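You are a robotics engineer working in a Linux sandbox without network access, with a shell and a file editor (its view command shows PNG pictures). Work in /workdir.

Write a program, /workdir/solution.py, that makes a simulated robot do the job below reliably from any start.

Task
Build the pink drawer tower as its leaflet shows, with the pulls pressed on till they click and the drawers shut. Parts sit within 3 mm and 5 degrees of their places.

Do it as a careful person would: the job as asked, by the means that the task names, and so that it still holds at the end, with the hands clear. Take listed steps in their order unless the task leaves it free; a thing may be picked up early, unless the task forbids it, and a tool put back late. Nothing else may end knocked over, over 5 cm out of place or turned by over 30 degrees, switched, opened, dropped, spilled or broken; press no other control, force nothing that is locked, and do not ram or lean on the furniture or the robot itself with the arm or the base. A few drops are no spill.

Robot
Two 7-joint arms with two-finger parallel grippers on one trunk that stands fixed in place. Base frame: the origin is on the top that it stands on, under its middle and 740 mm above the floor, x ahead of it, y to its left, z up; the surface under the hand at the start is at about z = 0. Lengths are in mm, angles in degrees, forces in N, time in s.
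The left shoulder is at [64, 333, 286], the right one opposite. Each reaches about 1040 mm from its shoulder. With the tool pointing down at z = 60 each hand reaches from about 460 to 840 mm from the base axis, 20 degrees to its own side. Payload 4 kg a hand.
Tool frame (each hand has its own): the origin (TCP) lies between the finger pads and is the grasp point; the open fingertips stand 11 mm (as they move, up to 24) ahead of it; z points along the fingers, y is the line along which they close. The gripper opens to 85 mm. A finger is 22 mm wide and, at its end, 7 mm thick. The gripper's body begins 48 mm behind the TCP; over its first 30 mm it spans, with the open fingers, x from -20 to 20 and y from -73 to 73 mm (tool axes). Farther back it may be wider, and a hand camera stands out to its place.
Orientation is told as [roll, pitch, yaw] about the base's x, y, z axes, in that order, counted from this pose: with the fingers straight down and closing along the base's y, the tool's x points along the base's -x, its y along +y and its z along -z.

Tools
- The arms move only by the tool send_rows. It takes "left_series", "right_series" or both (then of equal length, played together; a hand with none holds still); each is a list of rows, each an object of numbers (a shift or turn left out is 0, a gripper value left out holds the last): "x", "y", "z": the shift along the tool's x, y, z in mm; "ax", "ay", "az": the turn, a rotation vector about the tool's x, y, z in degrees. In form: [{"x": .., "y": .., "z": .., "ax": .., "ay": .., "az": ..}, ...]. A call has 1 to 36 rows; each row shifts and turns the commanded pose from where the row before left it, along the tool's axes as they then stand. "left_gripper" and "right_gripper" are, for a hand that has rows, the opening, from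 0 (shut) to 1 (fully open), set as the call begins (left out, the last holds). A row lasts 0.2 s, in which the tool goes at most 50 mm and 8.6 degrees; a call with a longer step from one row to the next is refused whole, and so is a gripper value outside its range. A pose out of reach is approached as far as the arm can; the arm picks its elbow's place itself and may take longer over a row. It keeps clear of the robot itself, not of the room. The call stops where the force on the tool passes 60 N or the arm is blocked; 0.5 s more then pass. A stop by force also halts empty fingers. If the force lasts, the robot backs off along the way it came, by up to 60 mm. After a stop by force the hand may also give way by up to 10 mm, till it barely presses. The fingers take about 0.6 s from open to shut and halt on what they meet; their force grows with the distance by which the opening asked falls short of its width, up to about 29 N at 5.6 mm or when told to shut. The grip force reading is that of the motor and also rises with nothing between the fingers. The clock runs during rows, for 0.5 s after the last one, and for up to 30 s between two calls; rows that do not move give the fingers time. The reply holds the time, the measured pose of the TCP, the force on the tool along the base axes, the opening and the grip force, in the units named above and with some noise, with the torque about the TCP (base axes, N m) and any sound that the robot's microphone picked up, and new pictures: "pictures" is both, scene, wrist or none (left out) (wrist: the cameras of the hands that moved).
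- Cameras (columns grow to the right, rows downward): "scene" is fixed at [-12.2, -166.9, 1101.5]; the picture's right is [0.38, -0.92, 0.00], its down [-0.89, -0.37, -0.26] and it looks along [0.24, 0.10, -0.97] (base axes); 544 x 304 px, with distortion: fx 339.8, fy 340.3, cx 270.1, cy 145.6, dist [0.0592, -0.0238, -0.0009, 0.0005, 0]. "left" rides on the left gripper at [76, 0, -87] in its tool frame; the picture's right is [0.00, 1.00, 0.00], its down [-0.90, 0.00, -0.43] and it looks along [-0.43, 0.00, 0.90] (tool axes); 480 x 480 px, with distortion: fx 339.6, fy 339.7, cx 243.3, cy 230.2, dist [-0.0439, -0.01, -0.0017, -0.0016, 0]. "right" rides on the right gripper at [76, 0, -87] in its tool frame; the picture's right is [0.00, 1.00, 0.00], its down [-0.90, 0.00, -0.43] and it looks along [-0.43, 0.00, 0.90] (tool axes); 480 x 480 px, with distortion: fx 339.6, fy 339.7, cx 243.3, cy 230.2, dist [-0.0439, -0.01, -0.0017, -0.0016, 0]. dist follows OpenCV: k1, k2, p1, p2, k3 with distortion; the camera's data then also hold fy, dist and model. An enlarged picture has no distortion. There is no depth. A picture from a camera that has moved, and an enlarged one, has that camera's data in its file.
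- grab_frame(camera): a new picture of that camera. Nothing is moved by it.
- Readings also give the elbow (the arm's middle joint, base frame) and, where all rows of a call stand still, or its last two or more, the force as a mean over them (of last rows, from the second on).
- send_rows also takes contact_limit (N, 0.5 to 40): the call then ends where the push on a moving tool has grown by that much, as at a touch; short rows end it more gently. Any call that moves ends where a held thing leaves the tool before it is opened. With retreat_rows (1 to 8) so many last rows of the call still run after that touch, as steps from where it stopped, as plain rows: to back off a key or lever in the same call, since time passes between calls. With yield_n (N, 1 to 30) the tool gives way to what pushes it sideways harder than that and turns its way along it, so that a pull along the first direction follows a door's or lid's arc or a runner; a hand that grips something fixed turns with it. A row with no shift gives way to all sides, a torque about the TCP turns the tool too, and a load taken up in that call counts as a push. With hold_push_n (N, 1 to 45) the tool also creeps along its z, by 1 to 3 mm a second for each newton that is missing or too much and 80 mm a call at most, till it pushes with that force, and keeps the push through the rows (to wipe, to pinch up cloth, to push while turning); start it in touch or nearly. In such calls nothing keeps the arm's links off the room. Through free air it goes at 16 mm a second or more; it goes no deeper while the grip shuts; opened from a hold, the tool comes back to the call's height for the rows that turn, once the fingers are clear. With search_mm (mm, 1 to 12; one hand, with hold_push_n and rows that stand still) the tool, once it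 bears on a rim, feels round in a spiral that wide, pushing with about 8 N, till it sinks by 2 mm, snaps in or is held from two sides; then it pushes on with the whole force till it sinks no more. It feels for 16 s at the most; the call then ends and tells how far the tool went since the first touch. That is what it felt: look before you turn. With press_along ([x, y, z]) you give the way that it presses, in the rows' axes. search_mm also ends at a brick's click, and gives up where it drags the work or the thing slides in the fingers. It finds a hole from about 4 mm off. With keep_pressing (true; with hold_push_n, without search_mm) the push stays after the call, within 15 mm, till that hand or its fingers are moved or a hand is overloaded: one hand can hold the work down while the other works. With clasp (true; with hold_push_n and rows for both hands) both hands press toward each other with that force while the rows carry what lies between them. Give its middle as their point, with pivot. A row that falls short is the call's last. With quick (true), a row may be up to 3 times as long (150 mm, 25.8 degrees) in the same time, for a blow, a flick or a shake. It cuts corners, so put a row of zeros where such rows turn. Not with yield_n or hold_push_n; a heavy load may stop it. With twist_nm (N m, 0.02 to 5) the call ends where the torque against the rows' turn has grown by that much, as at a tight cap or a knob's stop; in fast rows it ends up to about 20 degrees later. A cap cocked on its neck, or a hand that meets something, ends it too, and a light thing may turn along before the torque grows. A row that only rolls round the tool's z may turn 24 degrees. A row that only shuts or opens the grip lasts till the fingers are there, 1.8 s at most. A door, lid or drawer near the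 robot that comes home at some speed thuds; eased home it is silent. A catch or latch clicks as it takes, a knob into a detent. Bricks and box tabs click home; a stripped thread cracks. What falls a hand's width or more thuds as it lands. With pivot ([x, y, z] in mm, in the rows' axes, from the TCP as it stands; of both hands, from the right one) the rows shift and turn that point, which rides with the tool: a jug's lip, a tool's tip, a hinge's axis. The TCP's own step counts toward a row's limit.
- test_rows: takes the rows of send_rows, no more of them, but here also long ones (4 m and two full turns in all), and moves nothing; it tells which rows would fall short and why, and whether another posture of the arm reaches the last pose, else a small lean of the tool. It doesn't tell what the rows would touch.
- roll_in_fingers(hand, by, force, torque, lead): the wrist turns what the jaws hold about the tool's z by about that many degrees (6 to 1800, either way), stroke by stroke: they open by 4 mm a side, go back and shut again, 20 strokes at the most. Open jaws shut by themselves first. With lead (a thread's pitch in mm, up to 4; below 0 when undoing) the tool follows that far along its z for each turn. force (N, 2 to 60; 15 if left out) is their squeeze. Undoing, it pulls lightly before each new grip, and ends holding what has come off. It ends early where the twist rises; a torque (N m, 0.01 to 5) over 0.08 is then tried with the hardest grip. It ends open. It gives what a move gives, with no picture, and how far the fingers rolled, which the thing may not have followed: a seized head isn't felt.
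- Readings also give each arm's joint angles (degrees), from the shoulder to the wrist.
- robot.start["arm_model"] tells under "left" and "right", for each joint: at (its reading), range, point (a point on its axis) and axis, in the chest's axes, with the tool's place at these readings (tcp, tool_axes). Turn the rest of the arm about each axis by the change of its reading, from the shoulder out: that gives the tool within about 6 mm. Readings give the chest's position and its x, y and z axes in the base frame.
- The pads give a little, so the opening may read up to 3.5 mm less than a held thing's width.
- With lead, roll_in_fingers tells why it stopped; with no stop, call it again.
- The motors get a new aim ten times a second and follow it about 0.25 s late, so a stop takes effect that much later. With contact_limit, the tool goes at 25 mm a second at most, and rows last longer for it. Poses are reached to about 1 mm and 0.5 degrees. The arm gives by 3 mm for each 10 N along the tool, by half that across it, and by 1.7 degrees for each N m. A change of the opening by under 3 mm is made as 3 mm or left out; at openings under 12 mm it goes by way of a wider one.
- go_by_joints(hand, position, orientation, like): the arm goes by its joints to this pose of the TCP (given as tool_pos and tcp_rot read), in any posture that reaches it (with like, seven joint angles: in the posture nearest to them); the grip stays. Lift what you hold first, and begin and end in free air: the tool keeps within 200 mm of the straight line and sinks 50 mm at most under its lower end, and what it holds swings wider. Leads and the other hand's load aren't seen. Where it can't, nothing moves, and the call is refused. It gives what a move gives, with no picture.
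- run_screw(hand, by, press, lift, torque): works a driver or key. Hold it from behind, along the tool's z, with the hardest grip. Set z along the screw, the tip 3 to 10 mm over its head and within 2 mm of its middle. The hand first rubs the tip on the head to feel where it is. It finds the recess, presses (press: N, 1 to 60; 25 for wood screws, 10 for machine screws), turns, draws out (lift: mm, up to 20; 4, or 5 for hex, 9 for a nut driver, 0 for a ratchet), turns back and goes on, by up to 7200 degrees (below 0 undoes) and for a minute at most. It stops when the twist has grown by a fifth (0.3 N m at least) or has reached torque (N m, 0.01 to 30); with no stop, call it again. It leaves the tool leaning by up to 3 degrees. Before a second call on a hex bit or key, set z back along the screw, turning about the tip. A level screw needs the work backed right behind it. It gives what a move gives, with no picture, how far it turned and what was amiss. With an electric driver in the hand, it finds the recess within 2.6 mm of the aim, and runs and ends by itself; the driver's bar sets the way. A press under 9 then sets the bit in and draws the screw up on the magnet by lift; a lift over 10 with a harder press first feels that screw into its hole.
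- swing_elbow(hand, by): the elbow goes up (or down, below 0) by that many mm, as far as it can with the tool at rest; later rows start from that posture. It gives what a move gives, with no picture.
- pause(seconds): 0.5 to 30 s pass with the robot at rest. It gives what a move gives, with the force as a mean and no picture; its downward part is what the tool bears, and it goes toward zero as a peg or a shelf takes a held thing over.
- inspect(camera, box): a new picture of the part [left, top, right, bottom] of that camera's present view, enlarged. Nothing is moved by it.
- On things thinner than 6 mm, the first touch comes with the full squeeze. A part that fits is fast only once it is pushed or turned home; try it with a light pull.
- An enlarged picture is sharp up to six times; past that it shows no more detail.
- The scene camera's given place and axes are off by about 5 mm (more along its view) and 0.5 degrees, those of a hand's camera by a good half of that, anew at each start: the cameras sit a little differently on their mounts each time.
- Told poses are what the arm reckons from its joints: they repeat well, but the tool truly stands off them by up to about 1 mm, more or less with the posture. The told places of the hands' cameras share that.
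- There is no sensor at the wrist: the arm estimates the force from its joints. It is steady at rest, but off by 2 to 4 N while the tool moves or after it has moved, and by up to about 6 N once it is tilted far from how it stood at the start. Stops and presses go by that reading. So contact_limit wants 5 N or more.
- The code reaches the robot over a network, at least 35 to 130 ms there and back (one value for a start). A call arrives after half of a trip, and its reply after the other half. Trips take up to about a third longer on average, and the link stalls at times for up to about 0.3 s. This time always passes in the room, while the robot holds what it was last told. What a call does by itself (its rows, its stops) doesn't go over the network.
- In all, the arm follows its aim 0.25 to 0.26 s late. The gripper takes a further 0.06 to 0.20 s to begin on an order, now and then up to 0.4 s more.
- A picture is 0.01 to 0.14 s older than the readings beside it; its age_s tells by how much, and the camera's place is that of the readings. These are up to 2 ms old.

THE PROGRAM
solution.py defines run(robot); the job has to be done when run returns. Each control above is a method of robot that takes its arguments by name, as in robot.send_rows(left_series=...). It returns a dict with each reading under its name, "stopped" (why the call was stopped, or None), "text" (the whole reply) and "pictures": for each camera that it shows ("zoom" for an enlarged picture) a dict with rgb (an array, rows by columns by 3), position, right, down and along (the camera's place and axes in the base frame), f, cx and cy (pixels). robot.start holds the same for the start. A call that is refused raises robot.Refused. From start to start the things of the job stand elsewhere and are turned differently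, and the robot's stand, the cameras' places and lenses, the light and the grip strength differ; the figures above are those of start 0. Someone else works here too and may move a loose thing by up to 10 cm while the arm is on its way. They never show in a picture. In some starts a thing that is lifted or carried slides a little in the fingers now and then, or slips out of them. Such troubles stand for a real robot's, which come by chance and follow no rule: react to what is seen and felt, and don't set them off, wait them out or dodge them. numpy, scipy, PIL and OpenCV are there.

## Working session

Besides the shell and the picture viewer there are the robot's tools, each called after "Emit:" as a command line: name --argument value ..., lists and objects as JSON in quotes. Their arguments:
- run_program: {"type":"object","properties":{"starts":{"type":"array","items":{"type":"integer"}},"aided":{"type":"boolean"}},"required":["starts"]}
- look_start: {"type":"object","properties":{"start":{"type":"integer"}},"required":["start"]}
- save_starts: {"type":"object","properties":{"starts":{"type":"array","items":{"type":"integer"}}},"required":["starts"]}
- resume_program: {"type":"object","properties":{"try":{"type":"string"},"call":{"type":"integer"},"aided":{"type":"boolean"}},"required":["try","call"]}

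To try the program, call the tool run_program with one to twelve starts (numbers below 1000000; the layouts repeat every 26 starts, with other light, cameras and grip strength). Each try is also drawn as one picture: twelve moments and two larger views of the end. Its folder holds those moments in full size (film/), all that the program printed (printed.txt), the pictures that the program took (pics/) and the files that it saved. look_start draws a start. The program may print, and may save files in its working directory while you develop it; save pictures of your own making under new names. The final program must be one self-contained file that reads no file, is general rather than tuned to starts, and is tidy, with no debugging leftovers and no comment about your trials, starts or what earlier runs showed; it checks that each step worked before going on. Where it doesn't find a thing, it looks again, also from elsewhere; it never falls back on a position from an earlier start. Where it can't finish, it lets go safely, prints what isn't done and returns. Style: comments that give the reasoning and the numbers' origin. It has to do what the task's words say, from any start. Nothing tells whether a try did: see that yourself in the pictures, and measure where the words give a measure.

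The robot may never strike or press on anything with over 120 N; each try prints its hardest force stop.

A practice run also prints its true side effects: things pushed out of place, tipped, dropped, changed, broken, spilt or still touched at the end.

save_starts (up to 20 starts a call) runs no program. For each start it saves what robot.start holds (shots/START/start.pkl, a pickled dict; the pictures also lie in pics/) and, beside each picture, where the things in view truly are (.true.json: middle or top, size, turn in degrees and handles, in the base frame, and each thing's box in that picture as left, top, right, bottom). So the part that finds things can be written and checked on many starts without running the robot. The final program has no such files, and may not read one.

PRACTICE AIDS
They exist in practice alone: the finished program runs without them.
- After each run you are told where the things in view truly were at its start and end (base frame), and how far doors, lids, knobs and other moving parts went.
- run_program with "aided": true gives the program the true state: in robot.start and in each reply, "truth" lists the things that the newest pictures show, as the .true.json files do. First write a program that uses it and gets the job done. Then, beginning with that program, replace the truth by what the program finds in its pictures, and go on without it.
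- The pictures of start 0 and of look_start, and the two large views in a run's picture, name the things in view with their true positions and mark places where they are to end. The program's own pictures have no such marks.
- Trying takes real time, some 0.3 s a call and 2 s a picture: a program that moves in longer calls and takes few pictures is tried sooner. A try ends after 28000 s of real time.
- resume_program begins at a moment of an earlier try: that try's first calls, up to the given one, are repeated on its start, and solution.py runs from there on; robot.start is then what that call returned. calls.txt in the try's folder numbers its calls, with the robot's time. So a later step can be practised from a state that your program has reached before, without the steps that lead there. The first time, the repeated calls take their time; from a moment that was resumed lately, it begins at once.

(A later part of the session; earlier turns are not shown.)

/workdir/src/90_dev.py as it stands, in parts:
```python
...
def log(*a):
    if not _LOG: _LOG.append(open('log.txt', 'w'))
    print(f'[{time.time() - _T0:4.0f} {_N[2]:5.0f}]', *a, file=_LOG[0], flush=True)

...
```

Emit:
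run_program --starts '[157,180,166,171,159,165]'

```text
start 157: the program ran to its end; ended at 2293 s after 954 calls; force stops 0; side effects: none; picture: runs/030_start157/film.png
truly, at the start (base frame, mm): tower base middle [220.0, -59.0, 9.0], turned 142.0 degrees; side wall middle [206.0, 65.0, 33.0], turned -101.0 degrees; side wall middle [214.0, 104.0, 33.0], turned -101.0 degrees; tower drawer middle [267.0, -190.0, 15.0], turned -89.0 degrees; drawer divider middle [395.0, -318.0, 17.0], turned -88.0 degrees; tower shelf middle [443.0, 85.0, 9.0], turned -101.0 degrees; side wall middle [221.0, 144.0, 33.0], turned -101.0 degrees; side wall middle [229.0, 183.0, 33.0], turned -101.0 degrees; tower drawer middle [236.0, -295.0, 15.0], turned 100.0 degrees; drawer divider middle [439.0, -316.0, 17.0], turned -88.0 degrees; tower shelf middle [480.0, 279.0, 9.0], turned -93.0 degrees; side wall middle [237.0, 222.0, 33.0], turned -101.0 degrees; side wall middle [244.0, 261.0, 33.0], turned -101.0 degrees; tower drawer middle [467.0, -203.0, 15.0], turned -81.0 degrees; drawer divider middle [483.0, -315.0, 17.0], turned -88.0 degrees; tower top middle [406.0, -50.0, 8.0], turned -98.0 degrees
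truly, at the end (base frame, mm): tower base middle [219.0, -60.0, 9.0], turned 142.0 degrees; side wall middle [255.0, -88.0, 34.0], turned -37.0 degrees; side wall middle [184.0, -33.0, 34.0], turned -38.0 degrees; tower drawer middle [224.0, -55.0, 24.0], turned 142.0 degrees; tower shelf middle [219.0, -60.0, 52.0], turned 143.0 degrees; side wall middle [255.0, -88.0, 76.0], turned -37.0 degrees; side wall middle [183.0, -33.0, 76.0], turned 143.0 degrees; tower drawer middle [223.0, -56.0, 112.0], turned 143.0 degrees; tower shelf middle [219.0, -60.0, 94.0], turned 143.0 degrees; side wall middle [255.0, -88.0, 118.0], turned 143.0 degrees; side wall middle [457.0, 55.0, 25.0], turned 179.0 degrees; tower drawer middle [223.0, -55.0, 66.0], turned 143.0 degrees; drawer divider middle [220.0, -61.0, 114.0], turned -37.0 degrees; tower top middle [409.0, 56.0, 25.0], turned -1.0 degrees; brush cup middle [213.0, -422.0, 24.0], turned 84.0 degrees; drawer pull middle [260.0, -8.0, 25.0], turned 142.0 degrees
Traceback (most recent call last):
  File "solution.py", line 2888, in run
    job.build()
    ~~~~~~~~~^^
  File "solution.py", line 2740, in build
    self.persist(self.install)
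    ~~~~~~~~~~~~^^^^^^^^^^^^^^
  File "solution.py", line 2647, in persist
    raise Impasse(reason)
<run_path>.Impasse: no top can be brought to its place

start 180: the program ran to its end; ended at 2073 s after 897 calls; force stops 0; side effects: none; picture: runs/030_start180/film.png
truly, at the start (base frame, mm): tower base middle [326.0, 26.0, 9.0], turned -92.0 degrees; side wall middle [183.0, 34.0, 33.0], turned -89.0 degrees; side wall middle [183.0, 74.0, 33.0], turned -89.0 degrees; tower drawer middle [235.0, -156.0, 15.0], turned 142.0 degrees; drawer divider middle [411.0, -324.0, 17.0], turned -90.0 degrees; tower shelf middle [402.0, 166.0, 9.0], turned -96.0 degrees; side wall middle [182.0, 114.0, 33.0], turned -89.0 degrees; side wall middle [181.0, 154.0, 33.0], turned -89.0 degrees; tower drawer middle [181.0, -323.0, 15.0], turned 165.0 degrees; drawer divider middle [455.0, -324.0, 17.0], turned -90.0 degrees; tower shelf middle [483.0, 317.0, 9.0], turned -137.0 degrees; side wall middle [181.0, 194.0, 33.0], turned -89.0 degrees; side wall middle [180.0, 234.0, 33.0], turned -89.0 degrees; tower drawer middle [387.0, -178.0, 15.0], turned -76.0 degrees; drawer divider middle [499.0, -324.0, 17.0], turned -90.0 degrees; tower top middle [462.0, -50.0, 8.0], turned -96.0 degrees
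truly, at the end (base frame, mm): tower base middle [327.0, 26.0, 9.0], turned -92.0 degrees; side wall middle [329.0, 71.0, 34.0], turned 87.0 degrees; side wall middle [325.0, -19.0, 34.0], turned 87.0 degrees; tower drawer middle [320.0, 27.0, 24.0], turned -92.0 degrees; tower shelf middle [328.0, 26.0, 52.0], turned -93.0 degrees; side wall middle [330.0, 71.0, 76.0], turned 87.0 degrees; side wall middle [325.0, -19.0, 76.0], turned 87.0 degrees; tower drawer middle [320.0, 27.0, 108.0], turned -93.0 degrees; tower shelf middle [328.0, 26.0, 94.0], turned -93.0 degrees; side wall middle [330.0, 71.0, 118.0], turned 87.0 degrees; side wall middle [325.0, -19.0, 118.0], turned 87.0 degrees; tower drawer middle [320.0, 27.0, 66.0], turned -93.0 degrees; drawer divider middle [326.0, 26.0, 110.0], turned 87.0 degrees; tower top middle [327.0, 26.0, 135.0], turned -93.0 degrees; brush cup middle [350.0, 25.0, 156.0], turned 104.0 degrees; drawer pull middle [260.0, 30.0, 67.0], turned -92.0 degrees

start 166: the program ran to its end; ended at 1752 s after 805 calls; force stops 0; side effects: none; picture: runs/030_start166/film.png
truly, at the start (base frame, mm): tower base middle [284.0, -25.0, 9.0], turned -83.0 degrees; side wall middle [288.0, 83.0, 33.0], turned -87.0 degrees; side wall middle [286.0, 123.0, 33.0], turned -87.0 degrees; tower drawer middle [209.0, -162.0, 15.0], turned -108.0 degrees; drawer divider middle [409.0, -327.0, 17.0], turned -90.0 degrees; tower shelf middle [453.0, 87.0, 9.0], turned -106.0 degrees; side wall middle [284.0, 163.0, 33.0], turned -87.0 degrees; side wall middle [282.0, 203.0, 33.0], turned -87.0 degrees; tower drawer middle [196.0, -284.0, 15.0], turned -91.0 degrees; drawer divider middle [453.0, -328.0,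 17.0], turned -90.0 degrees; tower shelf middle [466.0, 252.0, 9.0], turned -159.0 degrees; side wall middle [280.0, 243.0, 33.0], turned -87.0 degrees; side wall middle [277.0, 283.0, 33.0], turned -87.0 degrees; tower drawer middle [430.0, -193.0, 15.0], turned -72.0 degrees; drawer divider middle [497.0, -328.0, 17.0], turned -90.0 degrees; tower top middle [456.0, -60.0, 8.0], turned -92.0 degrees
truly, at the end (base frame, mm): tower base middle [283.0, -25.0, 9.0], turned -83.0 degrees; side wall middle [278.0, 20.0, 34.0], turned 97.0 degrees; side wall middle [289.0, -70.0, 34.0], turned 97.0 degrees; tower drawer middle [276.0, -26.0, 24.0], turned -83.0 degrees; tower shelf middle [284.0, -25.0, 52.0], turned -83.0 degrees; side wall middle [278.0, 20.0, 76.0], turned 97.0 degrees; side wall middle [289.0, -70.0, 76.0], turned 97.0 degrees; tower drawer middle [275.0, -26.0, 66.0], turned -83.0 degrees; tower shelf middle [283.0, -25.0, 94.0], turned -83.0 degrees; side wall middle [277.0, 20.0, 118.0], turned 97.0 degrees; side wall middle [288.0, -69.0, 118.0], turned 97.0 degrees; tower drawer middle [276.0, -25.0, 108.0], turned -83.0 degrees; tower top middle [283.0, -25.0, 135.0], turned -83.0 degrees; brush cup middle [305.0, -22.0, 156.0], turned 131.0 degrees; drawer pull middle [216.0, -33.0, 67.0], turned -82.0 degrees; drawer pull middle [217.0, -32.0, 109.0], turned -83.0 degrees

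start 171: the program ran to its end; ended at 1471 s after 694 calls; force stops 0; side effects: none; picture: runs/030_start171/film.png
truly, at the start (base frame, mm): tower base middle [346.0, 5.0, 9.0], turned -90.0 degrees; side wall middle [287.0, 140.0, 33.0], turned -80.0 degrees; side wall middle [279.0, 179.0, 33.0], turned -80.0 degrees; tower drawer middle [184.0, -95.0, 15.0], turned 150.0 degrees; drawer divider middle [411.0, -274.0, 17.0], turned -90.0 degrees; tower shelf middle [447.0, 169.0, 9.0], turned -87.0 degrees; side wall middle [272.0, 219.0, 33.0], turned -80.0 degrees; side wall middle [265.0, 258.0, 33.0], turned -80.0 degrees; tower drawer middle [243.0, -250.0, 15.0], turned -92.0 degrees; drawer divider middle [455.0, -274.0, 17.0], turned -90.0 degrees; tower shelf middle [547.0, 314.0, 9.0], turned 168.0 degrees; side wall middle [258.0, 297.0, 33.0], turned -80.0 degrees; side wall middle [251.0, 337.0, 33.0], turned -80.0 degrees; tower drawer middle [435.0, -150.0, 15.0], turned 2.0 degrees; drawer divider middle [499.0, -274.0, 17.0], turned -90.0 degrees; tower top middle [480.0, -2.0, 8.0], turned -90.0 degrees
truly, at the end (base frame, mm): tower base middle [346.0, 5.0, 9.0], turned -90.0 degrees; side wall middle [346.0, 50.0, 34.0], turned 90.0 degrees; side wall middle [347.0, -40.0, 34.0], turned 90.0 degrees; tower drawer middle [339.0, 5.0, 24.0], turned -90.0 degrees; tower shelf middle [347.0, 5.0, 52.0], turned -90.0 degrees; side wall middle [347.0, 50.0, 76.0], turned 90.0 degrees; side wall middle [347.0, -40.0, 76.0], turned 90.0 degrees; tower drawer middle [340.0, 5.0, 108.0], turned -89.0 degrees; tower shelf middle [347.0, 5.0, 94.0], turned -90.0 degrees; side wall middle [347.0, 50.0, 118.0], turned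 91.0 degrees; side wall middle [347.0, -40.0, 118.0], turned -89.0 degrees; tower drawer middle [340.0, 4.0, 66.0], turned -89.0 degrees; tower top middle [347.0, 4.0, 135.0], turned -90.0 degrees; brush cup middle [370.0, 5.0, 156.0], turned -84.0 degrees; drawer pull middle [281.0, 5.0, 109.0], turned -89.0 degrees; drawer pull middle [280.0, 4.0, 67.0], turned -90.0 degrees

start 159: the program ran to its end; ended at 1391 s after 717 calls; force stops 0; side effects: none; picture: runs/030_start159/film.png
truly, at the start (base frame, mm): tower base middle [309.0, -84.0, 9.0], turned -176.0 degrees; side wall middle [207.0, 31.0, 33.0], turned -108.0 degrees; side wall middle [219.0, 70.0, 33.0], turned -108.0 degrees; tower drawer middle [298.0, -220.0, 15.0], turned -88.0 degrees; drawer divider middle [373.0, -329.0, 17.0], turned -87.0 degrees; tower shelf middle [422.0, 122.0, 9.0], turned 86.0 degrees; side wall middle [231.0, 108.0, 33.0], turned -108.0 degrees; side wall middle [243.0, 146.0, 33.0], turned -108.0 degrees; tower drawer middle [196.0, -323.0, 15.0], turned 81.0 degrees; drawer divider middle [417.0, -327.0, 17.0], turned -87.0 degrees; tower shelf middle [571.0, 256.0, 9.0], turned -146.0 degrees; side wall middle [256.0, 184.0, 33.0], turned -108.0 degrees; side wall middle [268.0, 222.0, 33.0], turned -108.0 degrees; tower drawer middle [443.0, -182.0, 15.0], turned -92.0 degrees; drawer divider middle [461.0, -324.0, 17.0], turned -87.0 degrees; tower top middle [448.0, -67.0, 8.0], turned 93.0 degrees
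truly, at the end (base frame, mm): tower base middle [310.0, -84.0, 9.0], turned -176.0 degrees; side wall middle [354.0, -80.0, 34.0], turned 4.0 degrees; side wall middle [265.0, -87.0, 34.0], turned 4.0 degrees; tower shelf middle [310.0, -84.0, 52.0], turned -176.0 degrees; side wall middle [355.0, -80.0, 76.0], turned 4.0 degrees; side wall middle [265.0, -87.0, 76.0], turned 4.0 degrees; tower drawer middle [310.0, -76.0, 108.0], turned -176.0 degrees; tower shelf middle [310.0, -84.0, 94.0], turned -176.0 degrees; side wall middle [355.0, -80.0, 118.0], turned 5.0 degrees; side wall middle [265.0, -87.0, 118.0], turned 5.0 degrees; tower top middle [310.0, -84.0, 135.0], turned -175.0 degrees; brush cup middle [313.0, -107.0, 156.0], turned 52.0 degrees; drawer pull middle [305.0, -17.0, 109.0], turned -176.0 degrees; drawer pull middle [305.0, -18.0, 67.0], turned -176.0 degrees; drawer pull middle [305.0, -18.0, 25.0], turned -176.0 degrees; tower leaflet middle [638.0, -84.0, 133.0], turned -91.0 degrees

start 165: the program ran to its end; ended at 1486 s after 739 calls; force stops 0; side effects: none; picture: runs/030_start165/film.png
truly, at the start (base frame, mm): tower base middle [252.0, -47.0, 9.0], turned -145.0 degrees; side wall middle [226.0, 83.0, 33.0], turned -104.0 degrees; side wall middle [236.0, 122.0, 33.0], turned -104.0 degrees; tower drawer middle [207.0, -189.0, 15.0], turned 88.0 degrees; drawer divider middle [411.0, -309.0, 17.0], turned -102.0 degrees; tower shelf middle [433.0, 99.0, 9.0], turned -96.0 degrees; side wall middle [246.0, 161.0, 33.0], turned -104.0 degrees; side wall middle [256.0, 199.0, 33.0], turned -104.0 degrees; tower drawer middle [271.0, -309.0, 15.0], turned -112.0 degrees; drawer divider middle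 [454.0, -318.0, 17.0], turned -102.0 degrees; tower shelf middle [488.0, 288.0, 9.0], turned -26.0 degrees; side wall middle [265.0, 238.0, 33.0], turned -104.0 degrees; side wall middle [275.0, 277.0, 33.0], turned -104.0 degrees; tower drawer middle [467.0, -186.0, 15.0], turned -88.0 degrees; drawer divider middle [497.0, -327.0, 17.0], turned -102.0 degrees; tower top middle [422.0, -44.0, 8.0], turned 71.0 degrees
truly, at the end (base frame, mm): tower base middle [253.0, -48.0, 9.0], turned -145.0 degrees; side wall middle [216.0, -74.0, 34.0], turned 35.0 degrees; tower shelf middle [253.0, -48.0, 52.0], turned -145.0 degrees; side wall middle [216.0, -74.0, 76.0], turned -145.0 degrees; tower drawer middle [247.0, -42.0, 108.0], turned -145.0 degrees; tower shelf middle [252.0, -48.0, 94.0], turned -145.0 degrees; side wall middle [289.0, -22.0, 118.0], turned 35.0 degrees; side wall middle [215.0, -74.0, 118.0], turned 35.0 degrees; tower top middle [252.0, -48.0, 135.0], turned -145.0 degrees; brush cup middle [264.0, -67.0, 156.0], turned -4.0 degrees; drawer pull middle [215.0, 7.0, 25.0], turned -147.0 degrees; drawer pull middle [214.0, 6.0, 67.0], turned -144.0 degrees; drawer pull middle [213.0, 7.0, 109.0], turned -144.0 degrees
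```

```bash
cd /workdir && cat > ov <<'EOF'
#!/bin/bash
# ov batch : only the steps with something to tell
for d in /workdir/runs/$1*; do echo "== $(basename $d) $(tail -1 $d/log.txt | cut -c1-80)"; W=${W:-600} /workdir/sm $(basename $d) 1 | grep -E '<|NOTE [^d]|!|\.[012][0-9]\(f' ; done
EOF
chmod +x ov; W=3500 ./sm 030_start157 13 20; for s in 180 166 171 159 165; do ./ov 030_start$s; done
```

```text
13: wall R w12 c0.17 se.67 ha.57 to.57 TM[1.3,0.9,-1.8,0.3] v1 ha.56 to.52 ch.56 ok
14: wall R w12 c0.02 se.65 ha.60 to.64 v0 ha.54 to.66 ch.56 ok
15: drawer L w2.8 c0.15 se.72 ha.60 to.65 TM[-1.5,-1.1,1.6,-0.2] v28 ha.46 SLID[0,0,0,0,3,0] re.48 NOTE realign [-1.4 -0.2 -0.1 -0. -0. 0.2] 0.48 245 v30 ha.52 SLID[-1,0,-1,0,3,0] re.51 NOTE realign [ 1.2 -0.3 0. -0. 0. -0.3] 0.51 194 <the drawer does not go in> to.66 ch.69 ok to.65 ch.58 ok ha.59 to.56 v33 ha.52 re.53 NOTE realign [ 0.4 -0.5 0. -0. 0. -0.2] 0.53 226 v-1 ha.55 to.70 ch.71 ok
16: pull R w26.0 c3.82 se.50 <no way for the right arm> to.63 ch.64 ok to.68 ch.73 ok ha.65 SLID[-1,0,1,0,4,0] to.59 ho.54 "heard: snap" v-3 ha.52 to.63 ho.56 ch.74 ok
17: divider R w3.0 c0.03 se.67 ha.62 to.65 ho.43 v6 ha.60 to.63 ho.53 ch.68 CK[0.0,-2.9,0.2,1.2,0.0,-0.0] to.57 ho.57 ch.41 CK[0.0,1.7,-0.2,3.9,0.3,-0.0] to.54 TM[0.7,0.8,-2.2,0.2] ch.56 ok to.59 TM[-0.6,-1.1,2.5,-0.3] ch.63 ok
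18: drawer 2 is out by -0.66 top R w18.4 c0.0 se.71 ha.64 to.66 v2 ha.55 ch.62 CK[0.2,0.1,2.8,2.8,-0.2,0.2] ch.68 CK[0.5,0.3,3.2,2.4,0.1,0.2] ch.60 CK[0.5,0.4,3.2,2.6,0.2,0.3] se.63 <the top does not sit right> top R w18.4 c0.01 se.67 ha.60 to.32(f165) <the tower is not where it was> to.42 NOTE tower refound [-1.8 -1. -0.3 -0. -0. -0.1] to.00(f167) TM[-8.9,-9.1,1.1,-6.0] ch.00(f168) CK[-3.0,-3.0,0.0,-0.0,0.0,0.0] to.47 ch.65 ok to.00(f171) TM[-9.2,-9.0,-0.1,-6.0] ch.00(f172) CK[-3.0,-3.0,0.0,0.0,0.0,0.0] to.51 ch.49 CK[-0.0,-2.9,-0.3,0.6,-0.0,-0.1] to.56 ch.47 ok ha.61 to.31(f178) <the tower is not where it was> to.41 NOTE tower refound [-0. -0.3 -0.4 -0. -0.1 -0.1] to.00(f180) TM[-8.7,-9.0,1.2,-6.0] ch.00(f181) CK[-3.0,-3.0,-0.0,-0.0,0.0,-0.0] to.36(f182) ch.63 ok to.00(f184) TM[-9.5,-9.0,0.3,-6.0] ch.00(f185) CK[-3.0,-3.0,-0.0,0.0,0.0,0.0] to.56 ch.48 ok ha.60 to.28(f189) <the tower is not where it was> to.40 NOTE tower refound [ 0.1 -0.4 0.2 -0. -0. -0. ] to.00(f191) TM[-8.8,-9.1,0.9,-6.0] ch.00(f192) CK[-3.0,-3.0,0.0,-0.0,0.0,0.0] to.39(f193) ch.65 ok to.00(f195) TM[-9.1,-9.0,0.4,-6.0] ch.00(f196) CK[-3.0,-3.0,0.0,-0.0,-0.0,0.0] to.56 ch.47 CK[-0.1,-2.0,-0.4,0.7,0.1,0.0] ha.59 v20 se.27(f200) an.39(f201) NOTE any 21 200 [ 0.21 0. 0.98 13.34] 0.0 <the top does not stay as it is laid down> NOTE stray 0.62 0.0 [411. 56. 19. -1. -20. -1.] se.61 an.61 NOTE any 534 534 [ 0.35 -0. 0.94 18.14] 0.0 se.63 <no top can be brought to its place> se.64 <no top can be brought to its place> se.59 <no top can be brought to its place> se.63 <no top can be brought to its place> se.62 <no top can be brought to its place> se.64 <no top can be brought to its place> se.64 <no top can be brought to its place> se.60 <no top can be brought to its place> se.62 <no top can be brought to its place>
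== 030_start180 [1950  2073] NOTE done
9: drawer R w2.8 c0.1 se.73 !stopped in row 7 (right hand): the held thing left the tool; the comma! <the drawer slipped out of the fingers> NOTE stray 0.64 0.0 [ 428. -159. -0. -1. -0. -62.] se.56 an.55 NOTE any 393 392 [ 0.01 -0.01 1. -0.44] 0.0 drawer R w2.8 c0.11 se.71 ha.56 to.64 v0 ha.58 to.65 ch.65 ok
10: pull R w26.0 c1.69 se.50 !stopped (right hand): the held thing left the tool; the commanded pose! "heard: thud" <the pull slipped out of the fingers> NOTE stray 0.6 0.0 [ 486. -124. 12. 62. 169. 8.] se.62 an.63 NOTE any 71 65 [ 0.05 -0.14 -0.99 8.71] 0.0 pull L w26.0 c12.35 STOP se.51 ha.68 SLID[0,0,1,0,6,0] v-1 se.52 an.52 NOTE any 52 52 [ 0.01 -1. 0. 3.88] 0.0 pull R w26.0 c3.9 STOP se.57 ha.65 SLID[0,0,0,0,-3,0] v0 se.79 pull R w26.0 c1.57 se.57 ha.45 to.67 ho.46 "heard: snap" v-0 ha.56 to.68 ho.66 ch.83 ok
16: pull R w26.0 c5.19 se.46 se.56 an.56 NOTE any 55 55 [-0.02 -1. 0. 4.05] 0.0 !stopped in row 2 (right hand): the held thing left the tool; the comma! <the pull slipped out of the fingers> NOTE stray 0.72 0.0 [ 463. 124. 9. -1. 126. -121.] se.56 an.56 NOTE any 58 58 [-0. -1. 0. 4.31] 0.0 pull L w26.0 c5.42 se.45 se.61 ha.63 to.67 TM[0.4,-1.6,-0.5,0.1] ho.53 "heard: snap" v1 ha.62 to.67 ho.61 ch.68 ok
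18: drawer 2 is out by 2.28 to.63 ho.68 drawer 2 is out by 0.54 top R w18.4 c0.02 se.74 ha.68 to.67 !stopped in row 5 (right hand): the held thing left the tool; the comma! <the top slipped out of the fingers> NOTE stray 0.52 0.04 [327. 26. 128. -0. 1. -93.] se.53 an.54 NOTE any 384 393 [ 0.01 -0.01 1. 127.4 ] 0.0 top R w18.4 c0.0 se.66 ha.65 to.66 v1 ha.61 ch.64 ok
== 030_start166 [1648  1752] NOTE done
4: pull R w26.0 c1.76 se.49 se.71 <the fingers missed the pull or have it askew> pull R w26.0 c1.74 se.53 ha.63 to.69 ho.58 "heard: snap" v-0 ha.64 to.71 ho.68 ch.86 ok
9: drawer L w2.8 c0.16 se.72 ha.65 to.66 v33 ha.56 re.58 NOTE realign [ 0.5 -0.4 -0.2 0. 0. 0. ] 0.58 341 v0 ha.62 to.65 ch.73 ok
16: pull R w26.0 c9.2 STOP se.52 ha.74 v-0 se.57 an.58 NOTE any 59 61 [ 0.02 -1. 0. 8.79] 0.0 pull L w26.0 c6.82 STOP se.38(f121) se.61 ha.64 v-1 se.70 pull R w26.0 c1.68 se.43 se.70 ha.74 to.66 ho.61 "heard: snap" v0 ha.62 to.70 ho.69 ch.86 ok
== 030_start171 [1411  1470] NOTE done
9: drawer L w2.8 c0.15 se.74 ha.52 to.67 TM[-0.7,1.5,-0.2,-0.1] v34 ha.60 SLID[0,0,0,0,3,0] re.61 NOTE realign [-0.4 -0.2 -0. 0. 0. -0.1] 0.61 184 v0 ha.58 to.70 ch.71 ok
== 030_start159 [1437  1391] NOTE done
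15: drawer L w2.8 c0.21 se.62 ha.48 to.58 TM[-2.4,0.4,0.4,-0.2] v33 ha.46 re.45 NOTE realign [-1.3 -1.1 -0. -0. -0. 0. ] 0.45 259 v33 ha.44 re.45 NOTE realign [-0. 0.1 -0. -0. -0. -0.1] 0.45 182 <the drawer does not go in> to.59 ch.63 ok to.52 ch.53 ok ha.49 to.55 v0 ha.42 to.61 ch.63 ok
== 030_start165 [1470  1486] NOTE done
16: pull R w26.0 c2.73 se.49 ha.36(f111) to.64 ho.52 v8 ha.41 re.51 NOTE realign [ 0. -0.4 -0. 0. -0. 0. ] 0.51 27 v8 ha.47 re.43 NOTE realign [ 0. -0.8 -0. 0. -0. 0.1] 0.43 25 <the pull does not go in> to.61 ch.61 ok to.62 ch.61 ok ha.44 to.62 ho.52 v7 ha.52 re.36(f126) NOTE realign [-0. -1.5 -0. 0. 0. -0. ] 0.36 25 v6 ha.54 re.28(f128) NOTE realign [-0. -1.9 -0. 0. -0. 0. ] 0.28 25 v1 ha.64 "heard: snap" pressed [ 0.3 0.6 -8.6] snap to.53 ho.44 ch.66 ok
```

View /workdir/runs/030_start157/film.png

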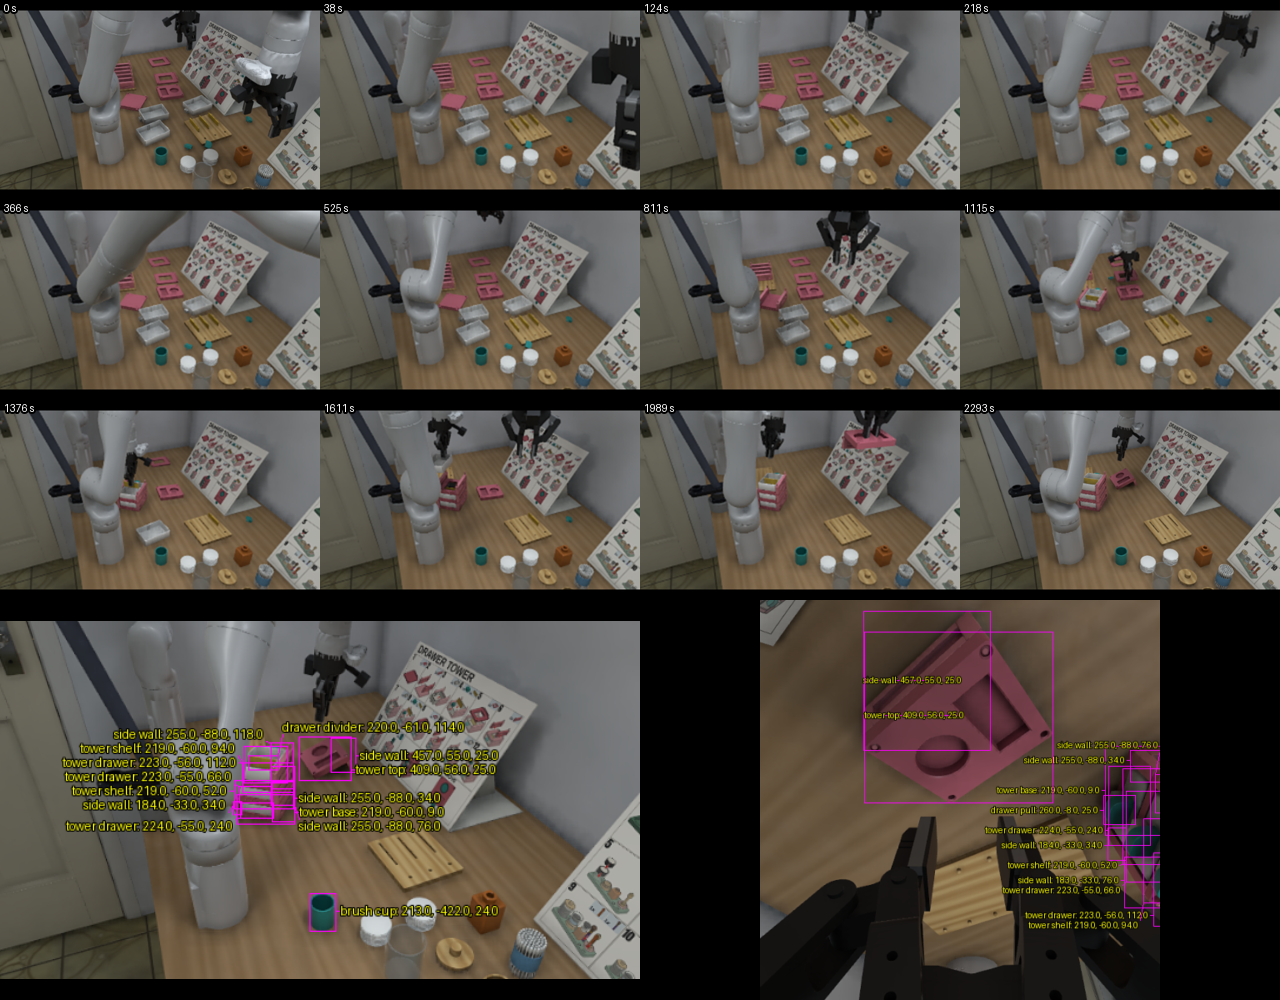

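```bash
cd /workdir && ./lg 030_start157 16 18 | grep -E "fit f|lowered|drawer at" | cut -c13-70 | head -42 | paste - - ; ./lg -c 030_start157 16 16 | grep -B3 -A4 "snap" | head -12 | cut -c1-190
```

```text
fit f128 see_pull match 0.50 seen 118 doubt [0.1 0.32 0.54	fit f129 tower match 0.63 seen 479 doubt [0.16 0.43 0.78 0
fit f130 check_wall match 0.64 seen 247 doubt [1.04 1.15 1	fit f131 tower match 0.68 seen 267 doubt [0.2 0.48 0.97 0.
fit f132 check_wall match 0.73 seen 235 doubt [1.07 1.14 1	fit f133 hand_pull match 0.65 seen 69 doubt [0.87 0.33 1.1
fit f134 tower match 0.59 seen 255 doubt [0.15 0.15 0.32 0	fit f135 host match 0.54 seen 618 doubt [0.14 0.07 0.15 0.
drawer at [-0.52 -0.88 92.96 0.01 -0. 0.2 ]	lowered [-0.16 0.05 -2.95 -0.18 0.09 -0.03]
fit f136 hand_pull match 0.52 seen 69 doubt [0.65 0.44 0.9	fit f137 tower match 0.63 seen 364 doubt [0.09 0.29 0.33 0
fit f138 host match 0.56 seen 446 doubt [0.12 0.14 0.18 0.	drawer at [-0.13 -2.93 92.86 0. 0. -0.55]
fit f139 check_pull match 0.74 seen 51 doubt [0.29 0.67 1.	fit f140 see_divider match 0.67 seen 126 doubt [0.27 0.38 
fit f141 hand_divider match 0.62 seen 46 doubt [0.67 0.34 	fit f142 tower match 0.65 seen 496 doubt [0.07 0.14 0.26 0
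fit f143 host match 0.43 seen 839 doubt [0.08 0.1 0.16 0.1	drawer at [-0.44 -0.21 92.75 -0.01 -0.01 0.05]
lowered [-0.31 -0.18 5.73 0.23 -0.18 -0.03]	fit f144 hand_divider match 0.60 seen 39 doubt [1.1 0.37 1
fit f145 tower match 0.63 seen 472 doubt [0.07 0.18 0.27 0	fit f146 host match 0.53 seen 596 doubt [0.1 0.11 0.16 0.1
drawer at [ 0.11 1.81 92.83 0. 0.01 -0.05]	fit f147 check_divider match 0.68 seen 109 doubt [0.3 0.29
fit f148 tower match 0.57 seen 455 doubt [0.1 0.21 0.37 0.	fit f149 host match 0.57 seen 524 doubt [0.12 0.13 0.18 0.
drawer at [-0.29 -0.34 92.95 0.03 -0. -0.2 ]	fit f150 check_divider match 0.41 seen 147 doubt [0.3 0.53
fit f151 tower match 0.54 seen 411 doubt [0.17 0.29 0.46 0	fit f152 check_wall match 0.56 seen 247 doubt [0.28 0.88 1
fit f153 tower match 0.59 seen 466 doubt [0.12 0.23 0.49 0	fit f154 check_wall match 0.63 seen 210 doubt [0.93 0.91 1
fit f155 see_top match 0.71 seen 698 doubt [0.07 0.07 0.17	fit f156 hand_top match 0.64 seen 520 doubt [0.09 0.13 0.1
fit f157 tower match 0.66 seen 318 doubt [0.08 0.22 0.45 0	lowered [-0.32 0.04 2.4 0.48 0.25 0.23]
fit f158 hand_top match 0.55 seen 520 doubt [0.11 0.14 0.1	fit f159 check_top match 0.62 seen 658 doubt [0.1 0.09 0.2
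fit f160 check_top match 0.68 seen 642 doubt [0.13 0.12 0.	fit f161 check_top match 0.60 seen 653 doubt [0.12 0.11 0.
[1639 1723] . send_ r 2 [260.6, -7.3, 150.6] [-0.1, 18.9, -126.7] lag [ 1.4 1.9 -1.7] F [-0.6, 0.2, -2.3] w 26.0 q [38, 15, -26, 130, 27, 20, -33] 
[1640 1724] . send_ r 2 [260.2, -8.3, 151.4] [-0.5, 18.2, -126.8] lag [ 1.2 1.3 -1.3] F [-1.3, 0.0, -1.8] w 26.0 q [36, 15, -27, 129, 26, 21, -31] 
[1640 1725] . send_ r 2 [260.4, -7.6, 151.0] [-0.1, 18.8, -126.7] lag [ 1.4 1.6 -1.5] F [0.1, 0.0, -1.5] w 26.0 q [38, 15, -26, 130, 27, 20, -33] 
[1645 1727] . send_ r 7 {'contact_limit': 8.0} [260.3, -8.0, 136.7] [-0.1, 18.8, -126.7] lag [1.3 1.2 3.7] F [-1.4, -0.1, -1.8] w 26.0 q [41, 16, -22, 131, 31, 17, -36] {'heard': 'snap', 'st
[1645 1727] TEXT heard: snap
[1645 1727] lowered [-0.16 0.05 -2.95 -0.18 0.09 -0.03]
[1646 1727] fit f136 hand_pull match 0.52 seen 69 doubt [0.65 0.44 0.92 0.9 1.76 0.86]
[1646 1727] slid [-0.27 0.35 0.26 -0.1 -0.45 0.03]
[1648 1729] . send_ r 4 {'right_gripper': 0.42} [260.4, -7.9, 136.7] [-0.1, 18.9, -126.7] lag [0.1 0.1 0. ] F [-1.3, 0.0, -1.4] w 36.0 q [41, 16, -22, 131, 31, 17, -36] 
```

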